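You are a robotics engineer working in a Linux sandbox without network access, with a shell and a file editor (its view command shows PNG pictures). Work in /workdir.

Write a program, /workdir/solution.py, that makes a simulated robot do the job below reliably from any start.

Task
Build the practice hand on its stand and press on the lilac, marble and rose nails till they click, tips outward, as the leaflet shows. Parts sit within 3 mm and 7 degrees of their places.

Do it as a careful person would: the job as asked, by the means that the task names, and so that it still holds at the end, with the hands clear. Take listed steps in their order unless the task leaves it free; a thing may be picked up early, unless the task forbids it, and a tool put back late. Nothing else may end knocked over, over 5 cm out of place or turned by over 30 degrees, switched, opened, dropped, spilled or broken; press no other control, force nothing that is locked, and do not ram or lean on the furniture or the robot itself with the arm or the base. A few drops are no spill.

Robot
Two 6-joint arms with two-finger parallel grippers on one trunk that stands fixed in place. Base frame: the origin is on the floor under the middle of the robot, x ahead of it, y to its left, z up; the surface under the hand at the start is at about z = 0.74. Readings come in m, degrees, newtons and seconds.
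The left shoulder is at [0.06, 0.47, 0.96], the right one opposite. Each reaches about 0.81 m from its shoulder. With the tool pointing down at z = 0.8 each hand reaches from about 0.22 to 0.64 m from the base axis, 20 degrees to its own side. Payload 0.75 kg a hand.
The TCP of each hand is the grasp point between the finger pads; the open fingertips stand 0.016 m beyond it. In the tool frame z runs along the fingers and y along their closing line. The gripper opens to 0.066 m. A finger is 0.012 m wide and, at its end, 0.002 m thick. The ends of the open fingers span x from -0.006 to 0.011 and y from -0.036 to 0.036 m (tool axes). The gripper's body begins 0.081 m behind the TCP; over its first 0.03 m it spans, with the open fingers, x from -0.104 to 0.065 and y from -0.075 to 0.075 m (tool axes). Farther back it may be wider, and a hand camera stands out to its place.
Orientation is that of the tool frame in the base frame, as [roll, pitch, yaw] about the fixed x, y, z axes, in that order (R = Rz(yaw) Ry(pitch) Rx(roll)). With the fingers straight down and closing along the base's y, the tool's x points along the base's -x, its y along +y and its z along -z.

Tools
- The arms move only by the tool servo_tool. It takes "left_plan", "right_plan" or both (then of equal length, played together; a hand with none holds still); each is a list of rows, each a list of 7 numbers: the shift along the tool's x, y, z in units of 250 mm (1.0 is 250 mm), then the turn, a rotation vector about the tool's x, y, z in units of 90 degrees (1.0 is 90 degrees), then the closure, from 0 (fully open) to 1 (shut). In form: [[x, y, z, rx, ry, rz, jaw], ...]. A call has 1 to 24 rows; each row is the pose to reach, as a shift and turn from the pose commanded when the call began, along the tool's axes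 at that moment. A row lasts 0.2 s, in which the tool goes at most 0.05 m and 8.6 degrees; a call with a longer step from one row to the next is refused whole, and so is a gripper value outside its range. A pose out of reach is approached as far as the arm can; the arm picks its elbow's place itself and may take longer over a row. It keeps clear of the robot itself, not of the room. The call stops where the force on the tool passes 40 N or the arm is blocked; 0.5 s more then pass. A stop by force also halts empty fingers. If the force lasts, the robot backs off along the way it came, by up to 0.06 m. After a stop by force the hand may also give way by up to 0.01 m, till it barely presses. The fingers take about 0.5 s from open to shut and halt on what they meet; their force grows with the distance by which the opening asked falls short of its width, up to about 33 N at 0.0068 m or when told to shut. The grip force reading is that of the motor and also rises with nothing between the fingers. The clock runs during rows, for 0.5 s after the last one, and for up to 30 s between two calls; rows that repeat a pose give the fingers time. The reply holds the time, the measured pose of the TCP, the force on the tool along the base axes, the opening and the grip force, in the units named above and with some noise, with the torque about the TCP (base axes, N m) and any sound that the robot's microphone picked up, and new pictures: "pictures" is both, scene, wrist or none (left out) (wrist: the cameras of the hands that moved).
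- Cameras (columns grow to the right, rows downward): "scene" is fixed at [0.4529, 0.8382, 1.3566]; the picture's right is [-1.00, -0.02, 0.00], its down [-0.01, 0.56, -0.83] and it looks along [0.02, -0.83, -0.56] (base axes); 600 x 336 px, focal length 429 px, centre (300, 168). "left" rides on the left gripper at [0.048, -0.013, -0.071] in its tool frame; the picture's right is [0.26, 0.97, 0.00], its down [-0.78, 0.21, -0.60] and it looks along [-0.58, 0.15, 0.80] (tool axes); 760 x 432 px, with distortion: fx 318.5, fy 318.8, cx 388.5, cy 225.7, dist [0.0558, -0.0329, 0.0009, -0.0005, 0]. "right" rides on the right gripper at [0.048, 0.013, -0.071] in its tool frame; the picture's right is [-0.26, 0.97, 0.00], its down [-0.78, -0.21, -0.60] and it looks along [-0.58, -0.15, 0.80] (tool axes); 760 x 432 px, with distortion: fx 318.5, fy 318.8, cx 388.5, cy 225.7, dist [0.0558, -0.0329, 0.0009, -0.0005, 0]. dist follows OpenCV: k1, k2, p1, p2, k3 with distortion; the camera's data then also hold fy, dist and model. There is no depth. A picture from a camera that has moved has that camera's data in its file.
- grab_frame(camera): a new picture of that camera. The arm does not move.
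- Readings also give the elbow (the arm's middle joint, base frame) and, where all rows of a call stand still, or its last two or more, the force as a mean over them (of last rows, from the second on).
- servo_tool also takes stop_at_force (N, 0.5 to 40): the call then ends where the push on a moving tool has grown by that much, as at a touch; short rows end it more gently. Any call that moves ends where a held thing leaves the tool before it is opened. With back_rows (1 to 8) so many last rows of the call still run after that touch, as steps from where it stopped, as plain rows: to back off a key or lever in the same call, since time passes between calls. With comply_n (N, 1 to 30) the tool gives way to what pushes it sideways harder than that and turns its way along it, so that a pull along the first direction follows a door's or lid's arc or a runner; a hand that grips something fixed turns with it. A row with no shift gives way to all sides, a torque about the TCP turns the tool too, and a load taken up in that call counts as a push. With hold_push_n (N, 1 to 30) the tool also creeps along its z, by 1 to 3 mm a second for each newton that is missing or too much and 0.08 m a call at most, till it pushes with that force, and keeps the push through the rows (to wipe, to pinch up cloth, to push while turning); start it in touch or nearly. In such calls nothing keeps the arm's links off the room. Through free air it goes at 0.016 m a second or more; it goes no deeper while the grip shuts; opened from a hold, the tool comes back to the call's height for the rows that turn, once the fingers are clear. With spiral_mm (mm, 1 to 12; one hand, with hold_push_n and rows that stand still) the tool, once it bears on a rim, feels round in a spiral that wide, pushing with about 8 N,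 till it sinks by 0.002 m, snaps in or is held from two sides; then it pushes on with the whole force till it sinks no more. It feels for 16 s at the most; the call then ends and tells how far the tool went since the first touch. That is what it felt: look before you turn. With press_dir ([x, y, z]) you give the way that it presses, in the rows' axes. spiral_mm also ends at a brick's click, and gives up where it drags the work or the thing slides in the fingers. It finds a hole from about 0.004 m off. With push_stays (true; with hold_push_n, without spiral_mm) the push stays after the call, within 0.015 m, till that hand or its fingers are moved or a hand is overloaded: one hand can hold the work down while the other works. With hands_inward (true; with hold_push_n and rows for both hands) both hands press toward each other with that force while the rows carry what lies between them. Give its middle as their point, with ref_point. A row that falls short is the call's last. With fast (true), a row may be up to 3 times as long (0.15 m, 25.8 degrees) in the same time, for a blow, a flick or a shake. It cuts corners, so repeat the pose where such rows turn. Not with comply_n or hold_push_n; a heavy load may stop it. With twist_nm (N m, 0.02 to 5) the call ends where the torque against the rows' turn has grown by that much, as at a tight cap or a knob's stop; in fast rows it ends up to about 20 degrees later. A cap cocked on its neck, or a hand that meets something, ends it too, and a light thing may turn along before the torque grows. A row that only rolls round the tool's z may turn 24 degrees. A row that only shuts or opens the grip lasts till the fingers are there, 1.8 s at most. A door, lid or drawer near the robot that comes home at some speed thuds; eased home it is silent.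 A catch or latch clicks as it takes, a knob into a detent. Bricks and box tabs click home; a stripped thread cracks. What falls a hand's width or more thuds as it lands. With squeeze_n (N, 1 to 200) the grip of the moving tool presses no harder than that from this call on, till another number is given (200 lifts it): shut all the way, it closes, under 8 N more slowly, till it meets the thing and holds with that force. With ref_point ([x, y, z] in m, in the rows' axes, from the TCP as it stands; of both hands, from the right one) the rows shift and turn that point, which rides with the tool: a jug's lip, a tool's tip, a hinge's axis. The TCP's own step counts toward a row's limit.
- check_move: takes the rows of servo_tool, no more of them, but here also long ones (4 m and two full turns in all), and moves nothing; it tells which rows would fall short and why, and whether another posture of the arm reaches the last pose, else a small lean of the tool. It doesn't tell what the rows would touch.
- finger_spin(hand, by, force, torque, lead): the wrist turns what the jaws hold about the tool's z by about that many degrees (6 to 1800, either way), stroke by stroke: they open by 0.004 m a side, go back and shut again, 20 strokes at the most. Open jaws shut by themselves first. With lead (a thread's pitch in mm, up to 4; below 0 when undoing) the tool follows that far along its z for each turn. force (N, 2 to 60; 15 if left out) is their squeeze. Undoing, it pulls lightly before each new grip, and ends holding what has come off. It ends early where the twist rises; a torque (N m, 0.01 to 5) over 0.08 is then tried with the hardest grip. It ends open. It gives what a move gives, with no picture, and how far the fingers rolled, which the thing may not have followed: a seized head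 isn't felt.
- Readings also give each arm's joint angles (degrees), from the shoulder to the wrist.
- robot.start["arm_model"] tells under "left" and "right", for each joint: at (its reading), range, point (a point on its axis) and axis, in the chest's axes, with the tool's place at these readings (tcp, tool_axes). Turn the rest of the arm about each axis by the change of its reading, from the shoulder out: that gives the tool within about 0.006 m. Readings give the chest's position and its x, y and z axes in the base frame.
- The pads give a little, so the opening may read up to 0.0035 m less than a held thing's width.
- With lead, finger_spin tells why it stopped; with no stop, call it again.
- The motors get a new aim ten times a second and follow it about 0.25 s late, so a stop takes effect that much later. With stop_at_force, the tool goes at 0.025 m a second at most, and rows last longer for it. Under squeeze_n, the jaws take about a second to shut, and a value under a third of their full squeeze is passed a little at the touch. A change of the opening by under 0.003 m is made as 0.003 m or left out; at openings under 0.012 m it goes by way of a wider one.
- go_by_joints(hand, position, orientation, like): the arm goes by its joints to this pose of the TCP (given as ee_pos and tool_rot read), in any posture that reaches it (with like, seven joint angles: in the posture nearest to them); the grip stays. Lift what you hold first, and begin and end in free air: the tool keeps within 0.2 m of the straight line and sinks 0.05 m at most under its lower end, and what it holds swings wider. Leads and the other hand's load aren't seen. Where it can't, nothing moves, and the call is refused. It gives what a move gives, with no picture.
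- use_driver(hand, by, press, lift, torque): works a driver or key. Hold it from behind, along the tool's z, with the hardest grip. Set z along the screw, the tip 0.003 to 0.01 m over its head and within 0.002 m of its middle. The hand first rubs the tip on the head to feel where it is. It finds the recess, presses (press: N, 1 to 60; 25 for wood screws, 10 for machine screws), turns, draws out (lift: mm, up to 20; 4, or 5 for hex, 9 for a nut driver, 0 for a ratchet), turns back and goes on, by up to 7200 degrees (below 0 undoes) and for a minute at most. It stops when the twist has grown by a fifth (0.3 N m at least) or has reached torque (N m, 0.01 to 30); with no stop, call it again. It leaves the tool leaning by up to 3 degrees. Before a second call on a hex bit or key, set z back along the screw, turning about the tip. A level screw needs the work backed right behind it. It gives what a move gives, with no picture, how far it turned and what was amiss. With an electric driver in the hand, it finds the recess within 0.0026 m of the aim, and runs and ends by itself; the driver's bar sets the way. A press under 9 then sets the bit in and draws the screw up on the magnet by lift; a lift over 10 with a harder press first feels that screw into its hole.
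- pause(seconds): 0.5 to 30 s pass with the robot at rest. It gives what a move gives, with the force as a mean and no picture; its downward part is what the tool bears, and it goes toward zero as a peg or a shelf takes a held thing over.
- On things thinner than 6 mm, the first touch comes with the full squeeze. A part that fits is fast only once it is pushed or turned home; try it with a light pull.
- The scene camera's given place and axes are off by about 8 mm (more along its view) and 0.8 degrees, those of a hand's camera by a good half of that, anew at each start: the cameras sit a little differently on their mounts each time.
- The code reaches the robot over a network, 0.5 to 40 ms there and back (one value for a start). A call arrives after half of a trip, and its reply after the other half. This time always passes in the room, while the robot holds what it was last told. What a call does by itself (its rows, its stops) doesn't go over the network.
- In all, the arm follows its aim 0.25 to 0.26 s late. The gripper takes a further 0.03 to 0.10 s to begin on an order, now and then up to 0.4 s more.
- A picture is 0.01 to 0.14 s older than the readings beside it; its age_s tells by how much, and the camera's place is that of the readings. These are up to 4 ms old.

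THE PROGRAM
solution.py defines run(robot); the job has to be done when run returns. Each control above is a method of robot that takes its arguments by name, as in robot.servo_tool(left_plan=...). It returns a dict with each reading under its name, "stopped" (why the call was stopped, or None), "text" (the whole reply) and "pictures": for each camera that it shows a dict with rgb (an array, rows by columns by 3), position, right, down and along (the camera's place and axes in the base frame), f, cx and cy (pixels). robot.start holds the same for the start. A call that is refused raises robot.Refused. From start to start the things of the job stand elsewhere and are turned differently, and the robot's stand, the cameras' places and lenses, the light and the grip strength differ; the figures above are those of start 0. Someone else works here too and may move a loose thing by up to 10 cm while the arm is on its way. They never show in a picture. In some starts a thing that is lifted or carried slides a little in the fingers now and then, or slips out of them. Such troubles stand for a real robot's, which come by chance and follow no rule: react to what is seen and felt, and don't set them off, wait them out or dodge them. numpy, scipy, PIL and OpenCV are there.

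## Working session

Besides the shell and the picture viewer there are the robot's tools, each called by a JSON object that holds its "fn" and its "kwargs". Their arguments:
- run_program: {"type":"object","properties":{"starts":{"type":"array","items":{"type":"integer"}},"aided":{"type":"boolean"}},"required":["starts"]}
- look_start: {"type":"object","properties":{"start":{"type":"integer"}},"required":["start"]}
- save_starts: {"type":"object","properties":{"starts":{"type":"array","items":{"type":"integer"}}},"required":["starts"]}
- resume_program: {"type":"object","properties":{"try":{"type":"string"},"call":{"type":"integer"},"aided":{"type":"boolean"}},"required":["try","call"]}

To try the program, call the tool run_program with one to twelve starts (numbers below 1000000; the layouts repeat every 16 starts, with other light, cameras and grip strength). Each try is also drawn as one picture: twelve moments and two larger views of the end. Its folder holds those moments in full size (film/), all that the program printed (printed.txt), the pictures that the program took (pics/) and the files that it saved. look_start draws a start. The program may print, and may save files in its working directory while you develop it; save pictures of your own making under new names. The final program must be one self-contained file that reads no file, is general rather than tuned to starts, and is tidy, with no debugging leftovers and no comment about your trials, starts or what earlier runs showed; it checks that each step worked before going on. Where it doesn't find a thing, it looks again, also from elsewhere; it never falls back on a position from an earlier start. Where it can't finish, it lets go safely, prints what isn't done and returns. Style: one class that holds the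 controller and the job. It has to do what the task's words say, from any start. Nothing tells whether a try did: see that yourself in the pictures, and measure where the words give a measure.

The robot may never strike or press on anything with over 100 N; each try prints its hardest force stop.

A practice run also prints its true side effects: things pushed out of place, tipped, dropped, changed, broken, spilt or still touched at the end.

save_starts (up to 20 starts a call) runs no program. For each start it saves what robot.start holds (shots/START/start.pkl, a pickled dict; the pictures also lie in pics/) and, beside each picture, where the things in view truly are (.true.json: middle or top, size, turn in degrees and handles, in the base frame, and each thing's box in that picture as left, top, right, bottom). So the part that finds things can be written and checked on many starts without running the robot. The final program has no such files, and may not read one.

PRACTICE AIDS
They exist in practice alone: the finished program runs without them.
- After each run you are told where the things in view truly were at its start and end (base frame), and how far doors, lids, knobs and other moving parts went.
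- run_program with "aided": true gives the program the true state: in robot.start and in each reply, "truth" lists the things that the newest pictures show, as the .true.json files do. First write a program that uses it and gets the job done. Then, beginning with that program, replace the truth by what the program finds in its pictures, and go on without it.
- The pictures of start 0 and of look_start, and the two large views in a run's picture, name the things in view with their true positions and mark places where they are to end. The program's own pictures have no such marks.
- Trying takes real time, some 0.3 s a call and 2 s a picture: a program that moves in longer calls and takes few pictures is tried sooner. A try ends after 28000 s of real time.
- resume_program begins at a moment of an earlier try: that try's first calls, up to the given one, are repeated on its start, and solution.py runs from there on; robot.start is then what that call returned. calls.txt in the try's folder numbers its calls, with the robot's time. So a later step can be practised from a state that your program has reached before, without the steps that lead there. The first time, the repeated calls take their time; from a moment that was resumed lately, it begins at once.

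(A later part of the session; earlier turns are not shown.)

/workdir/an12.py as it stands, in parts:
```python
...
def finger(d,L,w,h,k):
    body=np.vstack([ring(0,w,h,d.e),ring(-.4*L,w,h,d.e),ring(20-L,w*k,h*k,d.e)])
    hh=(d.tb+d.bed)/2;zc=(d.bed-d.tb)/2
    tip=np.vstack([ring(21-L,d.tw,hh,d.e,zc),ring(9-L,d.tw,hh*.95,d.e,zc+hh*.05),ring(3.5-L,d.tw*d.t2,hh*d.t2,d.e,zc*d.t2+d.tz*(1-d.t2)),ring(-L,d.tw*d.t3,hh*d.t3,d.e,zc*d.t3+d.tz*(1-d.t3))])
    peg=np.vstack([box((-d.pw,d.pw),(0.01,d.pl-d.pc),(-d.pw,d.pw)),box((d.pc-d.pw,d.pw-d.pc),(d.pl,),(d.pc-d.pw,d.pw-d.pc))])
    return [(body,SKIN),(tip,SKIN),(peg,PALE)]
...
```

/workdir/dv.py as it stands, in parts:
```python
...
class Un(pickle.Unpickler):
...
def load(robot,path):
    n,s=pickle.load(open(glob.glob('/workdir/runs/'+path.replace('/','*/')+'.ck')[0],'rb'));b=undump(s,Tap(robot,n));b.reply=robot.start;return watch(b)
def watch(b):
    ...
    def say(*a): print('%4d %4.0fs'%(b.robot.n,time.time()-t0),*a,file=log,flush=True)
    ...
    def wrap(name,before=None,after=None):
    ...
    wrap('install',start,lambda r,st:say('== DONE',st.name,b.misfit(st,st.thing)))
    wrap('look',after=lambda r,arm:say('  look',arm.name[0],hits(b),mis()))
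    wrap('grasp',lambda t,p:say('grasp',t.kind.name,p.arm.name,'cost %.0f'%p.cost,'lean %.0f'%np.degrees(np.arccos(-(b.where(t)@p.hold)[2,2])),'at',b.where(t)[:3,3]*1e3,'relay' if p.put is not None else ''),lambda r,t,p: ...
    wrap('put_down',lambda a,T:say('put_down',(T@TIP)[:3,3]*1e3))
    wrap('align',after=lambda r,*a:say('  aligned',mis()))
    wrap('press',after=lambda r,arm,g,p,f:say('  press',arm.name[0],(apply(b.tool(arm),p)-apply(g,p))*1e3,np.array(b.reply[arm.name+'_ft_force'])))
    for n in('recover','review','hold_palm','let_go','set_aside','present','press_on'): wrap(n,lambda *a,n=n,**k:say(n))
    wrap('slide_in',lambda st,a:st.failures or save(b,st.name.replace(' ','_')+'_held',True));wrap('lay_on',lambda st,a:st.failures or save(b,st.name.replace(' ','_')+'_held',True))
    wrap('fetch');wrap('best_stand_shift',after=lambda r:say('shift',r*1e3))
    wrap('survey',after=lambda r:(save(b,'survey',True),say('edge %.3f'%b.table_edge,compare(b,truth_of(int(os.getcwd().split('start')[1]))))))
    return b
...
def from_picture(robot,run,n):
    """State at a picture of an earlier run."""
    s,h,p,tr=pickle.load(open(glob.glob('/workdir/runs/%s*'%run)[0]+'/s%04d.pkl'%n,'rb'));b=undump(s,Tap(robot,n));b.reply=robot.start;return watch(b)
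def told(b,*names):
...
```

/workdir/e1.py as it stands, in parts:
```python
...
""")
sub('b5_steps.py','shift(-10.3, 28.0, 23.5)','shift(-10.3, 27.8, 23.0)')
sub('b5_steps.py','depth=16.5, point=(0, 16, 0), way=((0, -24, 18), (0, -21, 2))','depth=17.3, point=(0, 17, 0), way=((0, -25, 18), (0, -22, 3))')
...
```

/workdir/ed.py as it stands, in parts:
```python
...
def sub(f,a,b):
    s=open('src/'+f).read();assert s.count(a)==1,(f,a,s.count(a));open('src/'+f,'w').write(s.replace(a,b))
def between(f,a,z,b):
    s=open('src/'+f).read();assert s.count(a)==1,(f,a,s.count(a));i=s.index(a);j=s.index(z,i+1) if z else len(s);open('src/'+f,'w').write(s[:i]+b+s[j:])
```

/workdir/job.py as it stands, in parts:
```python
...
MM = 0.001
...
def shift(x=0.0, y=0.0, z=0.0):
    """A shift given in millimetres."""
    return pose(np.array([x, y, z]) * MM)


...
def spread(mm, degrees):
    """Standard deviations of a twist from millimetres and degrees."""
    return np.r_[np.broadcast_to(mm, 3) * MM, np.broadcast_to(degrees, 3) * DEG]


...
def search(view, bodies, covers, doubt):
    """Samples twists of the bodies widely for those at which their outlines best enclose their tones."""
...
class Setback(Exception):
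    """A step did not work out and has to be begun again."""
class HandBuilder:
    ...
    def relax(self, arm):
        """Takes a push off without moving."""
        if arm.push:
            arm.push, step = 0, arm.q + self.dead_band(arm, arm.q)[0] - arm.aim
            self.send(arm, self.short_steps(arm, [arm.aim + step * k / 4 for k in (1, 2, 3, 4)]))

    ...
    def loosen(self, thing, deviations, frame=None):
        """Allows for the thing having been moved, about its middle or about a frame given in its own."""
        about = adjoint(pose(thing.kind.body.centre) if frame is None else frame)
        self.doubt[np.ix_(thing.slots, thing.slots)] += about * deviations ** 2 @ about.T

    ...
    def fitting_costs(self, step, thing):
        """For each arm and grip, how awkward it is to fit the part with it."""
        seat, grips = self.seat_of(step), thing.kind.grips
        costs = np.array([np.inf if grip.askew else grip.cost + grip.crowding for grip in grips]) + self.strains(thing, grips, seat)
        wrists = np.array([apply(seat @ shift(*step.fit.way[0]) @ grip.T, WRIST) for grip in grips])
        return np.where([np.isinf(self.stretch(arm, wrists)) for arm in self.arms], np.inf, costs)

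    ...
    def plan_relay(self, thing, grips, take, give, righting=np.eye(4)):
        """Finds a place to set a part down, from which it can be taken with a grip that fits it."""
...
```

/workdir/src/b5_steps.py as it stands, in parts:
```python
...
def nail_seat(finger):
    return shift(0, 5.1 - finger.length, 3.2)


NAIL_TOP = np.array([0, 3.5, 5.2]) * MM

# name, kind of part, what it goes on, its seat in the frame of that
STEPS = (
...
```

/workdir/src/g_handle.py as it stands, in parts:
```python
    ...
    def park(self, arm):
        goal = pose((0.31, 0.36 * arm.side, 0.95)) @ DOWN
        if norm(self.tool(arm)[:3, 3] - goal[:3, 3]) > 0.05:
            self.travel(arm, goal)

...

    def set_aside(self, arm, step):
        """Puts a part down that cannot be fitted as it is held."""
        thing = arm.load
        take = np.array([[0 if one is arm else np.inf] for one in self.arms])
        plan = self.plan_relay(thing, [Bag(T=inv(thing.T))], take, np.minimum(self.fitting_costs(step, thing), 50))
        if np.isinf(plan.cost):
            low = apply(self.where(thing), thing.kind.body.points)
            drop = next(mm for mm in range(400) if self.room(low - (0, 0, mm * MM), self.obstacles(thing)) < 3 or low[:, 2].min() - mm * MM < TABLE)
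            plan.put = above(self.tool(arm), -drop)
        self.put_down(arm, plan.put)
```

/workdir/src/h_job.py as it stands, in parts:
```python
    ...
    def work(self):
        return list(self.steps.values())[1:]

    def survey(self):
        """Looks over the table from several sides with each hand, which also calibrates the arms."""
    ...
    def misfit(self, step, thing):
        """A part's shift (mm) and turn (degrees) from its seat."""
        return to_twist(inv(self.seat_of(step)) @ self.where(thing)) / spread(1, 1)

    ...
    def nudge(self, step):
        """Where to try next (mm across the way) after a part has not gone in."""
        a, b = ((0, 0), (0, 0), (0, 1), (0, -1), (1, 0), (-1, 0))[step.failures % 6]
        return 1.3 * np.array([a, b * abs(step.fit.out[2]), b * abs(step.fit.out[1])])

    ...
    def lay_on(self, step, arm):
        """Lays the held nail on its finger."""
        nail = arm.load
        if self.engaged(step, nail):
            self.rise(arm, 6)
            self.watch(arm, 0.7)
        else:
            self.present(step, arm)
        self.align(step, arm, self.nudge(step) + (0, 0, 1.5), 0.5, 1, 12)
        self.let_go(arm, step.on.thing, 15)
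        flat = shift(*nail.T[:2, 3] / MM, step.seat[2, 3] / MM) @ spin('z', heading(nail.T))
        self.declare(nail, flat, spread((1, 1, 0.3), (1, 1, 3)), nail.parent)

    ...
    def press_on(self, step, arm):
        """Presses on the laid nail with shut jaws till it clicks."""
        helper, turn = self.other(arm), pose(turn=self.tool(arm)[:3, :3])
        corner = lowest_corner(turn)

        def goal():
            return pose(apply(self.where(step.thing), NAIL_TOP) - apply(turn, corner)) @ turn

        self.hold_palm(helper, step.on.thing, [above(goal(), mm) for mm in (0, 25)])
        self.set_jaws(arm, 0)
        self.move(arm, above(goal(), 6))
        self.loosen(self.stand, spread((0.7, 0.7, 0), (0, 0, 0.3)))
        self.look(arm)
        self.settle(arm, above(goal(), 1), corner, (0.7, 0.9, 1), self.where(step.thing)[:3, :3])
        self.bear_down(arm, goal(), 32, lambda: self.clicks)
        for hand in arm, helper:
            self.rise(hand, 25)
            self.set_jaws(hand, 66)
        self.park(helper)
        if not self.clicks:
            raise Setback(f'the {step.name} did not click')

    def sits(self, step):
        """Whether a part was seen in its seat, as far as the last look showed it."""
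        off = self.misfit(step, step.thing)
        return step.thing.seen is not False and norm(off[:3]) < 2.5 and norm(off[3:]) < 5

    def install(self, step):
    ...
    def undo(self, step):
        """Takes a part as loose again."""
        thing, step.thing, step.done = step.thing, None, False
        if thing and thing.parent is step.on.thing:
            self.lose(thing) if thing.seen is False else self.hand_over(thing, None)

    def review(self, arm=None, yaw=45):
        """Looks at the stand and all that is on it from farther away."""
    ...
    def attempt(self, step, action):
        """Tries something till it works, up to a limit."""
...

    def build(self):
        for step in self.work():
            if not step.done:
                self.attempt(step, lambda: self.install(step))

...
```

```bash
cd /workdir; cat runs/038_start15/printed.txt | tail; cut -c1-190 runs/038_start15/log.txt | grep -v "  press " | sed -e 's/look \(.\) .* | off/look \1 off/' | head -150
```

```text
 441    0s == ring nail failures 0
 441    1s grasp marble nail right cost 11 lean 0 at [372.3 -91.  758. ] relay
 443    4s   look r stan:0.87/0.1 medi:0.78/0.2 marb:0.88/1.0 lila:0.87/1.0 lila:0.88/1.0 rose:0.88/0.5 
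 445    6s   look r stan:0.85/0.0 marb:0.86/1.0 lila:0.88/0.5 lila:0.87/0.9 rose:0.88/0.9 
 455   13s   width 13.0 [-0.  -0.2 -0.   0.2 -0.  -0. ]
 455   13s put_down [326. -88. 739.]
 458   21s let_go
 463   29s   look r crad:0.66/0.2 long:0.71/0.2 medi:0.77/0.7 thum:0.63/0.5 marb:0.85/1.0 lila:0.88/1.0 lila:0.88/0.7 rose:0.88/0.6 
 463   29s grasp marble nail left cost 2 lean 24 at [322.5 -84.8 740.9] 
 468   39s   look l stan:0.87/0.0 marb:0.85/1.0 lila:0.79/1.0 lila:0.87/1.0 rose:0.86/1.0 
 470   42s   look l marb:0.83/1.0 lila:0.78/1.0 lila:0.87/0.6 rose:0.87/1.0 
 479   50s   width 12.3 [-0.2  1.1 -1.6  0.3  0.   0. ]
 479   50s present
 482   54s   look l marb:0.83/0.6 
 485   61s   look l off [-3.3 -3.4 18.7 -0.1  0
 487   65s   look l off [ 2.6  0.8 10.6 -0.2 -0
 489   70s   aligned  | off [ 0.3 -0.1  2.1 -0.4  0.   0.4]
 489   70s let_go
 493   74s   look l off [-0.3  0.5  0.1  0.4  0.1  2.8]
 493   74s press_on
 493   74s hold_palm
 496   80s   look r off [-0.1 -0.5  0.6  0.9 -0.1  3.6]
 508  104s   look l off [-0.  -0.6  0.6  0.9 -0.2  3.6]
 517  125s    >> heard: snap
 525  138s == DONE ring nail [-0.1 -0.6  0.6  0.9 -0.1  3.1]
 525  138s == index nail failures 0
 525  140s grasp lilac nail right cost 2 lean 24 at [ 372.1 -131.2  758. ] 
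 528  147s   look r crad:0.87/0.1 lila:0.88/0.7 lila:0.86/1.0 rose:0.86/1.0 
 530  150s   look r lila:0.87/0.9 lila:0.87/1.0 rose:0.87/1.0 
 541  160s   width 12.5 [-0.   0.5 -0.9  0.7 -0.1 -0. ]
 541  160s present
 543  164s   look r lila:0.87/0.9 rose:0.87/1.0 lila:0.85/0.6 
 545  170s   look r off [-0.2 -2.8 20.6 -0.3 -0
 547  175s   look r off [ 2.  -1.   4.1 -0.1 -0.1 -0.4]
 549  182s   aligned  | off [ 0.5 -0.3  2.8  0.6 -0.   0.1]
 549  182s let_go
 553  187s   look r off [ 0.7  0.8  0.1  0.4 -0
 553  187s press_on
 553  187s hold_palm
 555  195s   look l off [ 0.7  0.8  0.1  0.4 -0
 568  229s   look r off [0.7 0.6 0.2 0.9 0.1 1. ]
 573  249s    >> heard: snap
 580  265s == DONE index nail [0.7 0.5 0.2 0.8 0.1 0.9]
 580  265s == little nail failures 0
 580  266s grasp lilac nail right cost 11 lean 0 at [ 371.2 -251.3  758.1] relay
 582  270s   look r lila:0.88/1.0 rose:0.75/0.6 
 584  273s   look r lila:0.87/1.0 rose:0.87/0.8 
 591  280s   width 13.0 [ 0.  -0.4 -0.7  0.   0.  -0. ]
 591  280s put_down [312.  -87.5 739. ]
 595  291s let_go
 600  299s   look r crad:0.62/0.2 long:0.72/0.3 medi:0.76/0.6 lila:0.84/0.8 thum:0.53/0.3 lila:0.80/1.0 
 600  299s grasp lilac nail left cost 2 lean 24 at [308.  -84.2 739.4] 
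 604  310s   look l stan:0.85/0.1 crad:0.72/0.0 thum:0.77/0.4 lila:0.82/1.0 rose:0.87/1.0 
 606  313s   look l lila:0.81/1.0 rose:0.87/1.0 
 621  329s   width 12.3 [ 0.   1.3 -1.9  0.1 -0.   0. ]
 621  329s present
 624  334s   look l stan:0.87/0.0 rose:0.88/0.8 lila:0.75/0.6 
 626  343s   look l stan:0.69/0.3 crad:0.59/0.5 palm:0.30/0.2 long:0.67/0.5 marb:0.72/0.7 medi:0.69/0.5 marb:0.84/0.6 medi:0.70/0.6 lila:0.79/1.0 shor:0.71/0.4 thum:0.64/0.3 lila:0.77/0.5  |
 628  347s   look l stan:0.69/0.2 crad:0.63/0.4 palm:0.61/0.3 long:0.66/0.5 marb:0.71/0.7 medi:0.74/0.5 marb:0.79/0.6 medi:0.72/0.5 lila:0.80/1.0 shor:0.80/0.3 thum:0.55/0.2 lila:0.84/0.5  |
 629  349s   aligned  | off [-0.4  0.4  1.2  0.3  0.   0.1]
 629  349s let_go
 633  353s   look l off [ 0.1  0.
 633  353s press_on
 633  353s hold_palm
 636  359s   look r off [-0.1 -0.6  0.6  0.6 -0
 648  393s   look l off [-0.1 -0.
 657  422s    >> heard: snap
 665  437s == DONE little nail [-0.1 -0.5  0.6  0.5 -0.2 -0. ]
 665  437s == thumb nail failures 0
 665  438s grasp rose nail right cost 2 lean 24 at [ 371.6 -171.3  758.1] 
 668  444s   look r rose:0.87/1.0 
 670  447s   look r rose:0.87/1.0 
 678  455s   width 12.5 [-0.  -0.  -0.8  1.2 -0.1 -0.1]
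 678  455s present
 680  458s   look r rose:0.85/0.6 
 682  465s   look r off [-1.1 -3.7 25.  -0.3 -0
 684  471s   look r off [ 0.2  0.5  8.4  0.6 -0.2 -0.4]
 685  474s   aligned  | off [ 0.3  0.5  2.3  0.5 -0.4 -0.4]
 685  474s let_go
 689  480s   look r off [ 0.9  1.6  0.2  0.6 -0.   1.4]
 689  480s press_on
 689  480s hold_palm
 691  490s   look l off [ 0.9  1.
 704  525s   look r off [ 0.9  1.3  0.2  0.8 -0.1  0.9]
 710  551s    >> heard: snap
 717  571s == DONE thumb nail [ 0.8  1.1  0.3  0.6 -0.   0.8]
```

View /workdir/runs/038_start15/film.png

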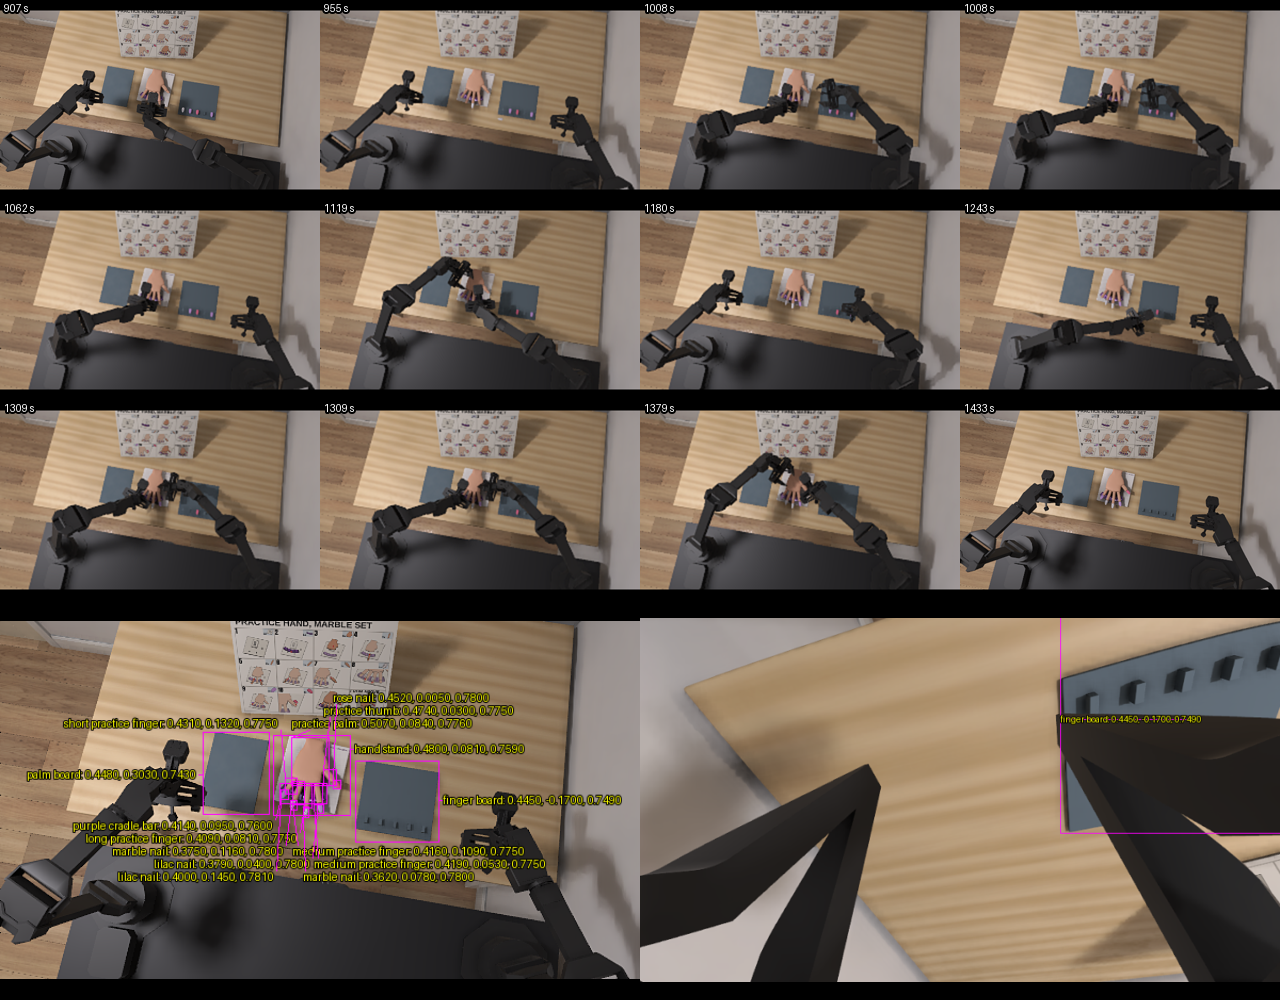

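```bash
cd /workdir && cat show.py; ls runs/038_start15 | head -80 | tr '\n' ' '; python3 - <<'P'
from dv import *
for f in sorted(glob.glob('runs/038_start15/s0*.pkl')):
    s,h,p,tr=pickle.load(open(f,'rb'))
    n=int(f[-8:-4])
    if n in(493,496,508,553,555,568,633,636,648,689,691,704):
        print(n,h,' '.join('%s %s y%.0f t%.0f;'%(t['name'][:6],np.array(t['centre'])*1e3,t['yaw'],t['tilt']) for t in tr if 'nail' in t['name'] or 'finger' in t['name'] and 'board' not in t['name'] or 'thumb' in t['name']))
P
```

```text
from dv import *
# show.py run scale cols crop|- n...   overlays after observing
run=glob.glob('/workdir/runs/'+sys.argv[1]+'*')[0];sc=float(sys.argv[2]);crop=None if sys.argv[4]=='-' else tuple(map(int,sys.argv[4].split(',')));ims=[]
F=sorted(glob.glob(run+'/s*.pkl'));num=lambda f:int(f[-8:-4]);raw='raw' in sys.argv;sel=[]
for a in sys.argv[5:]:
    if a=='raw': continue
    x,_,y=a.partition('-');sel+=[f for f in F if int(x)<=num(f)<=int(y or x)]
for f in sel:
    b,v=replay(f)
    if raw:
        for t in b.things: t.T=None
    else: v.arm.load and b.follow_load(v);b.observe(v);print(num(f),hits(b))
    ims.append(overlay(b,v,sc,crop,tag=str(num(f))))
grid(ims,int(sys.argv[3]))
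calls.txt film film.png forces.pkl index_nail.ck index_nail_held.ck little_nail.ck little_nail_held.ck log.txt pics printed.txt ring_nail.ck ring_nail_held.ck s0443.pkl s0445.pkl s0463.pkl s0468.pkl s0470.pkl s0482.pkl s0485.pkl s0487.pkl s0493.pkl s0496.pkl s0508.pkl s0528.pkl s0530.pkl s0543.pkl s0545.pkl s0547.pkl s0553.pkl s0555.pkl s0568.pkl s0582.pkl s0584.pkl s0600.pkl s0604.pkl s0606.pkl s0624.pkl s0626.pkl s0628.pkl s0633.pkl s0636.pkl s0648.pkl s0668.pkl s0670.pkl s0680.pkl s0682.pkl s0684.pkl s0689.pkl s0691.pkl s0704.pkl solution.py thumb_nail.ck thumb_nail_held.ck 493 left long p [410.  82. 775.] y-87 t0; practi [474.  30. 775.] y-41 t0; medium [416. 109. 775.] y-101 t0; short  [432. 133. 775.] y-114 t0; medium [420.  54. 775.] y-73 t0; marble [375. 117. 782.] y-96 t0; lilac  [ 372. -130.  760.] y-90 t0; rose n [ 372. -170.  760.] y-90 t0; marble [363.  79. 780.] y-87 t0; lilac  [ 372. -250.  760.] y-90 t0;
496 right long p [410.  82. 775.] y-87 t0; practi [474.  30. 775.] y-41 t0; medium [416. 109. 775.] y-101 t0; short  [432. 133. 775.] y-114 t0; medium [420.  54. 775.] y-73 t0; marble [375. 117. 782.] y-96 t0; lilac  [ 372. -130.  760.] y-90 t0; rose n [ 372. -170.  760.] y-90 t0; marble [363.  79. 780.] y-87 t0; lilac  [ 372. -250.  760.] y-90 t0;
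508 left long p [410.  81. 775.] y-88 t1; practi [474.  30. 775.] y-41 t1; medium [416. 109. 775.] y-101 t2; short  [431. 132. 776.] y-114 t3; medium [420.  54. 775.] y-74 t1; marble [374. 117. 781.] y-97 t2; lilac  [ 372. -130.  760.] y-90 t0; rose n [ 372. -170.  760.] y-90 t0; marble [363.  79. 780.] y-88 t1; lilac  [ 372. -250.  760.] y-90 t0;
553 right long p [409.  81. 775.] y-87 t0; practi [474.  30. 775.] y-42 t0; medium [416. 109. 775.] y-101 t0; short  [431. 132. 775.] y-114 t0; medium [420.  53. 775.] y-73 t0; marble [375. 117. 780.] y-97 t0; lilac  [380.  41. 782.] y-72 t0; rose n [ 372. -170.  760.] y-90 t0; marble [362.  79. 780.] y-87 t0; lilac  [ 372. -250.  760.] y-90 t0;
555 left long p [409.  81. 775.] y-87 t0; practi [474.  30. 775.] y-42 t0; medium [416. 109. 775.] y-101 t0; short  [431. 132. 775.] y-114 t0; medium [420.  53. 775.] y-73 t0; marble [375. 117. 780.] y-97 t0; lilac  [380.  41. 782.] y-72 t0; rose n [ 372. -170.  760.] y-90 t0; marble [362.  79. 780.] y-87 t0; lilac  [ 372. -250.  760.] y-90 t0;
568 right long p [409.  81. 775.] y-87 t1; practi [474.  30. 775.] y-42 t2; medium [416. 109. 775.] y-100 t1; short  [431. 133. 775.] y-113 t1; medium [420.  53. 775.] y-72 t1; marble [375. 117. 780.] y-96 t0; lilac  [380.  40. 781.] y-72 t1; rose n [ 372. -170.  760.] y-90 t0; marble [362.  78. 780.] y-87 t1; lilac  [ 372. -250.  760.] y-90 t0;
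633 left long p [409.  81. 775.] y-86 t0; practi [473.  30. 775.] y-42 t0; medium [416. 109. 775.] y-100 t0; short  [432. 133. 775.] y-114 t0; medium [419.  53. 775.] y-72 t0; marble [375. 117. 780.] y-96 t0; lilac  [379.  40. 780.] y-71 t0; rose n [ 372. -170.  760.] y-90 t0; marble [362.  78. 780.] y-87 t0; lilac  [401. 146. 782.] y-115 t0;
636 right long p [409.  81. 775.] y-86 t0; practi [473.  30. 775.] y-42 t0; medium [416. 109. 775.] y-100 t0; short  [432. 133. 775.] y-114 t0; medium [419.  53. 775.] y-72 t0; marble [375. 117. 780.] y-96 t0; lilac  [379.  40. 780.] y-71 t0; rose n [ 372. -170.  760.] y-90 t0; marble [362.  78. 780.] y-87 t0; lilac  [401. 146. 782.] y-115 t0;
648 left long p [409.  81. 775.] y-87 t1; practi [473.  30. 775.] y-42 t1; medium [416. 109. 775.] y-100 t2; short  [431. 132. 776.] y-113 t3; medium [419.  53. 775.] y-72 t0; marble [374. 116. 780.] y-96 t2; lilac  [379.  40. 780.] y-71 t0; rose n [ 372. -170.  760.] y-90 t0; marble [362.  78. 780.] y-87 t1; lilac  [399. 145. 782.] y-114 t3;
689 right long p [409.  81. 775.] y-87 t0; practi [474.  30. 775.] y-41 t0; medium [416. 109. 775.] y-100 t0; short  [431. 132. 775.] y-112 t0; medium [419.  53. 775.] y-72 t0; marble [375. 117. 780.] y-96 t0; lilac  [379.  40. 780.] y-71 t0; rose n [453.   5. 782.] y-41 t0; marble [362.  78. 780.] y-87 t0; lilac  [400. 145. 781.] y-113 t0;
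691 left long p [409.  81. 775.] y-87 t0; practi [474.  30. 775.] y-41 t0; medium [416. 109. 775.] y-100 t0; short  [431. 132. 775.] y-112 t0; medium [419.  53. 775.] y-72 t0; marble [375. 117. 780.] y-96 t0; lilac  [379.  40. 780.] y-71 t0; rose n [453.   5. 782.] y-41 t0; marble [362.  78. 780.] y-87 t0; lilac  [400. 145. 781.] y-113 t0;
704 right long p [409.  81. 775.] y-87 t0; practi [474.  30. 775.] y-41 t1; medium [416. 109. 775.] y-100 t0; short  [431. 132. 775.] y-112 t0; medium [419.  53. 775.] y-72 t0; marble [375. 117. 780.] y-96 t0; lilac  [379.  40. 780.] y-71 t0; rose n [453.   5. 782.] y-41 t1; marble [362.  78. 780.] y-87 t0; lilac  [400. 145. 781.] y-113 t0;
```

```bash
cd /workdir && python3 show.py 038 2.6 2 230,60,530,260 493 553 633 689
```

```text
493 stan:0.83/0.5 crad:0.68/0.5 palm:0.74/0.6 long:0.69/0.5 marb:0.86/0.6 medi:0.67/0.5 marb:0.78/0.7 medi:0.74/0.5 shor:0.82/0.7
553 stan:0.83/0.4 crad:0.63/0.4 palm:0.74/0.6 long:0.79/0.4 marb:0.84/0.8 medi:0.55/0.2 marb:0.66/0.2 medi:0.52/0.5 lila:0.66/0.8 thum:0.67/0.8
633 stan:0.84/0.4 crad:0.64/0.4 palm:0.78/0.6 long:0.71/0.4 marb:0.72/0.7 medi:0.73/0.5 marb:0.84/0.6 medi:0.67/0.3 lila:0.83/1.0 shor:0.34/0.5 lila:0.62/0.4
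689 stan:0.75/0.1 crad:0.33/0.2 palm:0.76/0.6 long:0.49/0.3 medi:0.21/0.1 medi:0.78/0.3 lila:0.73/0.2 thum:0.41/0.5 rose:0.70/1.0
```

View /workdir/v/a.png

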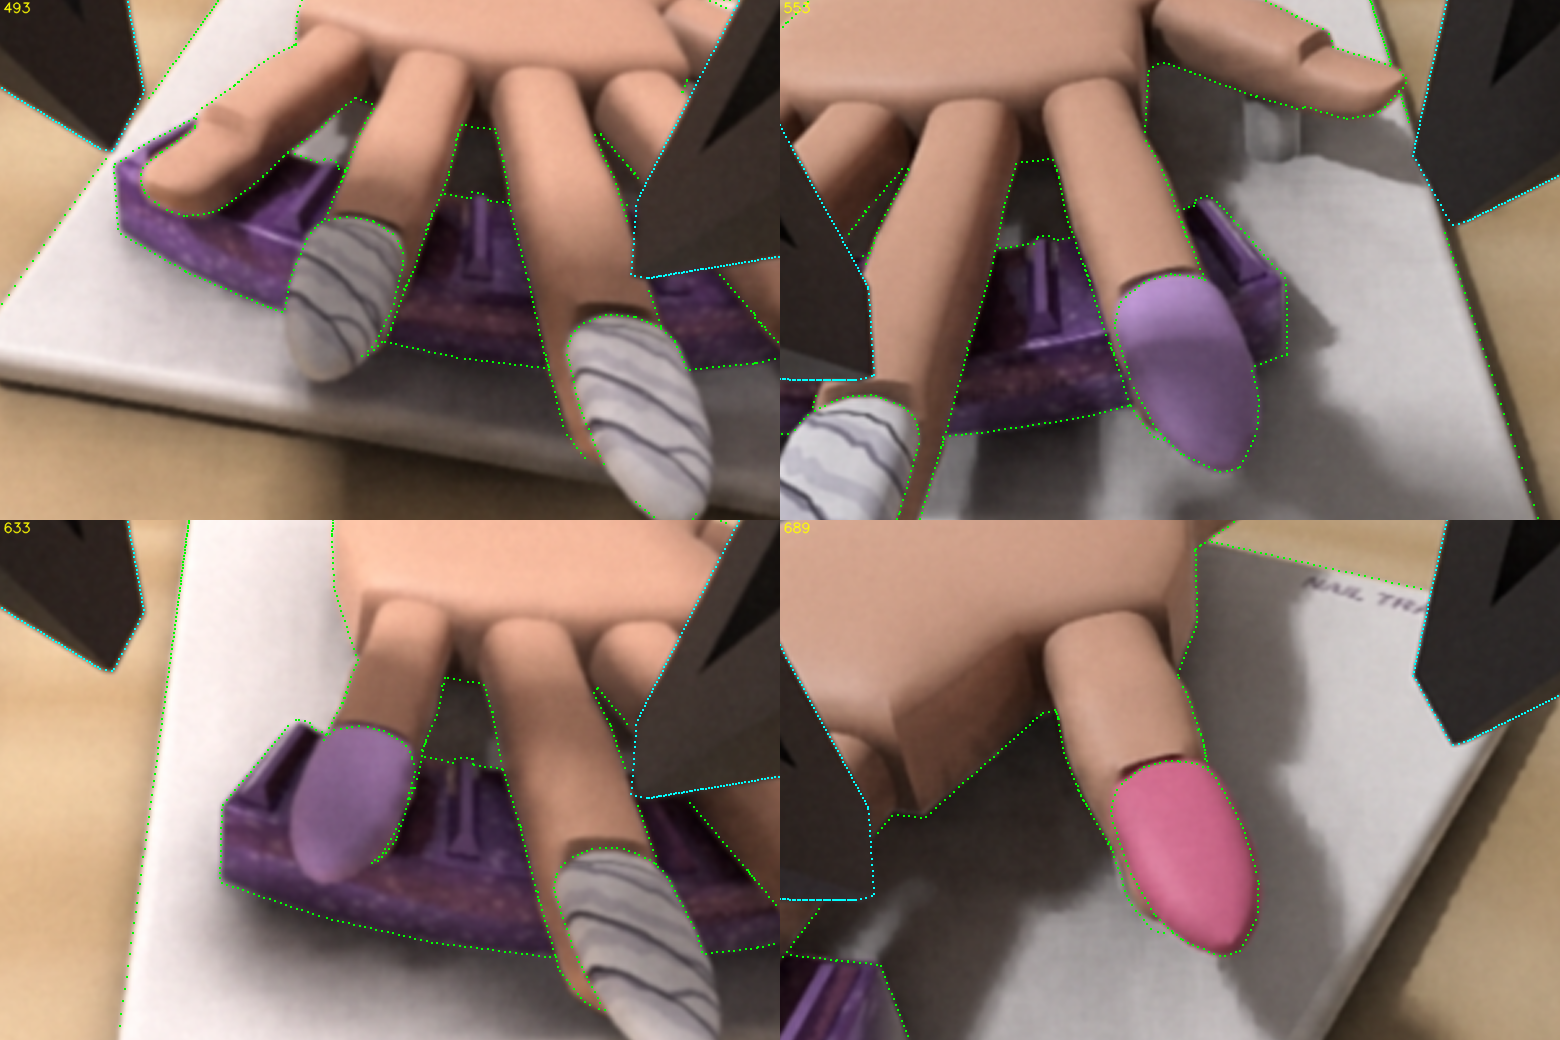

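```bash
cd /workdir && python3 - <<'P'
from ed import *
sub('b5_steps.py','5.1 - finger.length, 3.2)','5.1 - finger.length, 2.8)')
sub('b5_steps.py','NAIL_TOP = np.array([0, 3.5, 5.2]) * MM\n','NAIL_TOP = np.array([0, 3.5, 5.2]) * MM\nNAIL_PROUD = 1.5\n')
sub('h_job.py','self.nudge(step) + (0, 0, 1.5), 0.5, 1, 12)','self.nudge(step) + (0, 0, NAIL_PROUD + 0.5), 0.5, 1, 12)')
sub('h_job.py','step.seat[2, 3] / MM) @','step.seat[2, 3] / MM + NAIL_PROUD) @')
sub('h_job.py',"""        if not self.clicks:
            raise Setback(f'the {step.name} did not click')
""","""        if not self.clicks:
            raise Setback(f'the {step.name} did not click')
        step.thing.T = step.thing.T @ shift(z=-NAIL_PROUD)
""")
between('h_job.py',"    def build(self):",None,'''    def check(self):
        """Looks the hand over with each camera; a finger that has left its seat has to be fitted again."""
        fingers = [step for step in self.work() if step.done and step.kind.group == 'finger']
        for step in fingers:
            self.loosen(step.thing, spread((0.3, 2.5, 0.3), 0.5))
        for arm in self.arms:
            self.review(arm, 20)
        for step in fingers:
            if not self.sits(step):
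                self.undo(step)

    def build(self):
        for _ in range(3):
            for step in self.work():
                if not step.done:
                    self.attempt(step, lambda: self.install(step))
            self.attempt(self.steps['stand'], self.check)
            if all(step.done for step in self.work()):
                break

    def withdraw(self, arm):
        """Lays down what a hand still holds and takes it clear of the work."""
        for _ in range(3):
            try:
                self.relax(arm)
                if arm.load:
                    self.set_aside(arm)
                return self.park(arm)
            except Setback as trouble:
                print(trouble)

    def run(self):
        try:
            self.survey()
            self.attempt(self.steps['stand'], self.place_stand)
            self.build()
        except LookupError as trouble:
            print(trouble)
        for arm in self.arms:
            self.withdraw(arm)
        missing = [step.name for step in self.work() if not step.done]
        print('Not done: ' + ', '.join(missing) if missing else 'The hand is built and all five nails have clicked.')
''')
sub('g_handle.py','def set_aside(self, arm, step):','def set_aside(self, arm, step=None):')
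sub('g_handle.py',"""        plan = self.plan_relay(thing, [Bag(T=inv(thing.T))], take, np.minimum(self.fitting_costs(step, thing), 50))
""","""        give = np.minimum(self.fitting_costs(step, thing), 50) if step else np.zeros((2, len(thing.kind.grips)))
        plan = self.plan_relay(thing, [Bag(T=inv(thing.T))], take, give)
""")
s=open('dv.py').read()
s=s.replace("    wrap('fetch');","    wrap('check',lambda:say('== check'),lambda r:[say('   ',st.name,st.done and b.misfit(st,st.thing)) for st in b.work()]);wrap('fetch');")
open('dv.py','w').write(s)
P
./build.sh; cp devrun.py solution.py; cat > lg.py <<'P'
import sys,glob,re
# lg.py RUN [start] [from] [to] : brief log;  'all' shows looks in full
a=[x for x in sys.argv[1:] if x not in('all','mid')];full='all' in sys.argv;mid='mid' in sys.argv
for d in sorted(glob.glob('/workdir/runs/%s*'%a[0])):
    print('#####',d.split('/')[-1]);lo,hi=(int(a[1]),int(a[2])) if len(a)>2 else (0,99999)
    for l in open(d+'/log.txt'):
        l=l.rstrip()
        try: n=int(l[:4])
        except: continue
        if not lo<=n<=hi: continue
        if full: print(l[:260])
        elif mid:
            if '  press ' not in l: print(re.sub(r'look (.) .*?( \| off|$)',r'look \1\2',l)[:150])
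        elif re.search(r'!!|>>|shift|edge|recover|relay|set_aside',l) and 'heard: snap' not in l: print(l[:330])
    if len(a)<3:
        L=open(d+'/log.txt').read().splitlines();print(L[-1][:60]);print(open(d+'/printed.txt').read()[-700:])
P
```

```text
(no output)
```

{"fn": "run_program", "kwargs": {"starts": [16,22,44,34], "aided": true}}

```text
start 16: the program ran to its end; ended at 1082 s after 501 calls; force stops 0; side effects: none; picture: runs/039_start16/film.png
truly, at the start (base frame, m): hand stand middle [0.452, 0.057, 0.759], turned -85.0 degrees; purple cradle bar middle [0.325, 0.247, 0.756], turned 74.0 degrees; practice palm middle [0.491, 0.302, 0.758], turned -57.0 degrees; long practice finger middle [0.432, -0.09, 0.754], turned -90.0 degrees; practice thumb middle [0.446, -0.13, 0.755], turned -90.0 degrees; medium practice finger middle [0.437, -0.17, 0.754], turned -90.0 degrees; short practice finger middle [0.445, -0.21, 0.754], turned -90.0 degrees; medium practice finger middle [0.402, -0.284, 0.748], turned 91.0 degrees; marble nail middle [0.322, -0.09, 0.76], turned -90.0 degrees; lilac nail middle [0.322, -0.13, 0.76], turned -90.0 degrees; rose nail middle [0.322, -0.17, 0.76], turned -90.0 degrees; marble nail middle [0.322, -0.21, 0.76], turned -90.0 degrees; lilac nail middle [0.322, -0.25, 0.76], turned -90.0 degrees; finger board middle [0.395, -0.17, 0.749], turned -90.0 degrees; palm board middle [0.416, 0.277, 0.743], turned -89.0 degrees
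truly, at the end (base frame, m): hand stand middle [0.457, 0.057, 0.759], turned -84.0 degrees; purple cradle bar middle [0.39, 0.059, 0.76], turned -83.0 degrees; practice palm middle [0.484, 0.064, 0.776], turned -85.0 degrees; long practice finger middle [0.388, 0.045, 0.775], turned -76.0 degrees; practice thumb middle [0.459, 0.005, 0.775], turned -31.0 degrees; medium practice finger middle [0.402, 0.02, 0.775], turned -62.0 degrees; short practice finger middle [0.401, 0.101, 0.775], turned -104.0 degrees; medium practice finger middle [0.39, 0.076, 0.775], turned -93.0 degrees; marble nail middle [0.322, -0.09, 0.76], turned -90.0 degrees; lilac nail middle [0.323, -0.13, 0.76], turned -90.0 degrees; rose nail middle [0.323, -0.17, 0.76], turned -90.0 degrees; marble nail middle [0.337, 0.062, 0.742], turned 15.0 degrees; lilac nail middle [0.323, -0.25, 0.76], turned -90.0 degrees; palm board middle [0.416, 0.277, 0.743], turned -89.0 degrees; finger board middle [0.396, -0.17, 0.749], turned -90.0 degrees
middle nail: the middle nail did not click
middle nail: the marble nail is not where it was
middle nail: the marble nail is not where it was
middle nail: the jaws did not close on the marble nail as they should
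middle nail: the marble nail cannot be gripped as it lies
middle nail: the jaws did not close on the marble nail as they should
middle nail: the jaws did not close on the marble nail as they should
middle nail: the marble nail cannot be gripped as it lies
middle nail: the jaws did not close on the marble nail as they should
middle nail: the marble nail cannot be gripped as it lies
the middle nail could not be put in place
Not done: middle nail, ring nail, index nail, little nail, thumb nail

start 22: the program ran to its end; ended at 1247 s after 651 calls; force stops 0; side effects: none; picture: runs/039_start22/film.png
truly, at the start (base frame, m): hand stand middle [0.487, 0.004, 0.759], turned -88.0 degrees; purple cradle bar middle [0.325, 0.189, 0.755], turned 63.0 degrees; practice palm middle [0.485, 0.228, 0.758], turned 16.0 degrees; long practice finger middle [0.482, -0.14, 0.754], turned -90.0 degrees; practice thumb middle [0.496, -0.18, 0.755], turned -90.0 degrees; medium practice finger middle [0.487, -0.22, 0.754], turned -90.0 degrees; short practice finger middle [0.495, -0.26, 0.754], turned -90.0 degrees; medium practice finger middle [0.457, -0.32, 0.754], turned -88.0 degrees; marble nail middle [0.372, -0.14, 0.76], turned -90.0 degrees; lilac nail middle [0.372, -0.18, 0.76], turned -90.0 degrees; rose nail middle [0.372, -0.22, 0.76], turned -90.0 degrees; marble nail middle [0.372, -0.26, 0.76], turned -90.0 degrees; lilac nail middle [0.372, -0.3, 0.76], turned -90.0 degrees; palm board middle [0.449, 0.218, 0.743], turned -90.0 degrees; finger board middle [0.445, -0.22, 0.749], turned -90.0 degrees
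truly, at the end (base frame, m): hand stand middle [0.459, 0.029, 0.759], turned -88.0 degrees; purple cradle bar middle [0.393, 0.037, 0.76], turned -88.0 degrees; practice palm middle [0.485, 0.034, 0.776], turned -88.0 degrees; long practice finger middle [0.389, 0.022, 0.775], turned -82.0 degrees; practice thumb middle [0.458, -0.023, 0.775], turned -35.0 degrees; medium practice finger middle [0.401, -0.004, 0.775], turned -68.0 degrees; short practice finger middle [0.406, 0.075, 0.775], turned -108.0 degrees; medium practice finger middle [0.393, 0.052, 0.775], turned -97.0 degrees; marble nail middle [0.342, 0.016, 0.78], turned -81.0 degrees; lilac nail middle [0.362, -0.02, 0.78], turned -69.0 degrees; rose nail middle [0.439, -0.05, 0.78], turned -37.0 degrees; marble nail middle [0.351, 0.057, 0.78], turned -98.0 degrees; lilac nail middle [0.374, 0.086, 0.781], turned -108.0 degrees; palm board middle [0.449, 0.218, 0.743], turned -90.0 degrees; finger board middle [0.445, -0.22, 0.749], turned -90.0 degrees
palm: the jaws did not close on the palm as they should
palm: the jaws did not close on the palm as they should
The hand is built and all five nails have clicked.

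start 44: the program ran to its end; ended at 1577 s after 874 calls; force stops 0; side effects: none; picture: runs/039_start44/film.png
truly, at the start (base frame, m): hand stand middle [0.522, 0.018, 0.759], turned 86.0 degrees; purple cradle bar middle [0.352, 0.161, 0.756], turned 8.0 degrees; practice palm middle [0.508, 0.237, 0.758], turned -86.0 degrees; long practice finger middle [0.411, -0.179, 0.754], turned -1.0 degrees; practice thumb middle [0.541, -0.145, 0.755], turned -123.0 degrees; medium practice finger middle [0.487, -0.22, 0.754], turned -90.0 degrees; short practice finger middle [0.495, -0.26, 0.754], turned -90.0 degrees; medium practice finger middle [0.442, -0.357, 0.748], turned 71.0 degrees; marble nail middle [0.372, -0.14, 0.76], turned -90.0 degrees; lilac nail middle [0.372, -0.18, 0.76], turned -90.0 degrees; rose nail middle [0.372, -0.22, 0.76], turned -90.0 degrees; marble nail middle [0.372, -0.26, 0.76], turned -90.0 degrees; lilac nail middle [0.372, -0.3, 0.76], turned -90.0 degrees; palm board middle [0.441, 0.219, 0.743], turned -87.0 degrees; finger board middle [0.445, -0.22, 0.749], turned -90.0 degrees
truly, at the end (base frame, m): hand stand middle [0.398, 0.046, 0.759], turned 88.0 degrees; purple cradle bar middle [0.464, 0.034, 0.76], turned 87.0 degrees; practice palm middle [0.37, 0.042, 0.776], turned 88.0 degrees; long practice finger middle [0.468, 0.047, 0.775], turned 94.0 degrees; practice thumb middle [0.403, 0.097, 0.775], turned 139.0 degrees; medium practice finger middle [0.458, 0.075, 0.775], turned 110.0 degrees; short practice finger middle [0.448, -0.005, 0.775], turned 68.0 degrees; medium practice finger middle [0.462, 0.019, 0.775], turned 80.0 degrees; marble nail middle [0.328, -0.083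, 0.742], turned 59.0 degrees; lilac nail middle [0.372, -0.18, 0.76], turned -90.0 degrees; rose nail middle [0.372, -0.22, 0.76], turned -90.0 degrees; marble nail middle [0.372, -0.26, 0.76], turned -90.0 degrees; lilac nail middle [0.372, -0.3, 0.76], turned -90.0 degrees; palm board middle [0.441, 0.222, 0.743], turned -88.0 degrees; finger board middle [0.445, -0.22, 0.749], turned -90.0 degrees
cradle bar: the cradle bar did not go in
index finger: the medium finger is not where it was
ring finger: the medium finger is not where it was
ring finger: the medium finger is not where it was
middle nail: the jaws did not close on the marble nail as they should
middle nail: the jaws did not close on the marble nail as they should
middle nail: the jaws did not close on the marble nail as they should
middle nail: the jaws did not close on the marble nail as they should
middle nail: the jaws did not close on the marble nail as they should
middle nail: the jaws did not close on the marble nail as they should
middle nail: the jaws did not close on the marble nail as they should
middle nail: the jaws did not close on the marble nail as they should
middle nail: the jaws did not close on the marble nail as they should
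middle nail: the jaws did not close on the marble nail as they should
the middle nail could not be put in place
Not done: middle nail, ring nail, index nail, little nail, thumb nail

start 34: the program ran to its end; ended at 517 s after 184 calls; force stops 0; side effects: none; picture: runs/039_start34/film.png
truly, at the start (base frame, m): hand stand middle [0.55, 0.071, 0.759], turned -92.0 degrees; purple cradle bar middle [0.384, 0.28, 0.753], turned -105.0 degrees; practice palm middle [0.539, 0.275, 0.758], turned 76.0 degrees; long practice finger middle [0.517, -0.045, 0.748], turned 148.0 degrees; practice thumb middle [0.546, -0.13, 0.755], turned -90.0 degrees; medium practice finger middle [0.537, -0.17, 0.754], turned -90.0 degrees; short practice finger middle [0.652, -0.221, 0.748], turned 4.0 degrees; medium practice finger middle [0.524, -0.209, 0.754], turned -77.0 degrees; marble nail middle [0.422, -0.09, 0.76], turned -90.0 degrees; lilac nail middle [0.422, -0.13, 0.76], turned -90.0 degrees; rose nail middle [0.422, -0.17, 0.76], turned -90.0 degrees; marble nail middle [0.422, -0.21, 0.76], turned -90.0 degrees; lilac nail middle [0.422, -0.25, 0.76], turned -90.0 degrees; finger board middle [0.495, -0.17, 0.749], turned -90.0 degrees
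truly, at the end (base frame, m): hand stand middle [0.508, 0.086, 0.759], turned -91.0 degrees; purple cradle bar middle [0.443, 0.097, 0.76], turned -91.0 degrees; practice palm middle [0.535, 0.09, 0.776], turned -92.0 degrees; long practice finger middle [0.517, -0.045, 0.748], turned 148.0 degrees; practice thumb middle [0.546, -0.13, 0.755], turned -90.0 degrees; medium practice finger middle [0.537, -0.17, 0.754], turned -90.0 degrees; short practice finger middle [0.652, -0.221, 0.748], turned 4.0 degrees; medium practice finger middle [0.524, -0.209, 0.754], turned -77.0 degrees; marble nail middle [0.422, -0.09, 0.76], turned -90.0 degrees; lilac nail middle [0.422, -0.13, 0.76], turned -90.0 degrees; rose nail middle [0.422, -0.17, 0.76], turned -90.0 degrees; marble nail middle [0.422, -0.21, 0.76], turned -90.0 degrees; lilac nail middle [0.422, -0.25, 0.76], turned -90.0 degrees; palm board middle [0.52, 0.303, 0.743], turned -108.0 degrees; finger board middle [0.495, -0.17, 0.749], turned -90.0 degrees
middle finger: the long finger is not where it was
middle finger: the long finger cannot be gripped as it lies
middle finger: the long finger is not where it was
middle finger: the long finger cannot be gripped as it lies
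middle finger: the long finger is not where it was
middle finger: the long finger cannot be gripped as it lies
middle finger: the long finger is not where it was
middle finger: the long finger cannot be gripped as it lies
middle finger: the long finger is not where it was
middle finger: the long finger cannot be gripped as it lies
the middle finger could not be put in place
Not done: middle finger, index finger, ring finger, little finger, thumb, middle nail, ring nail, index nail, little nail, thumb nail
```

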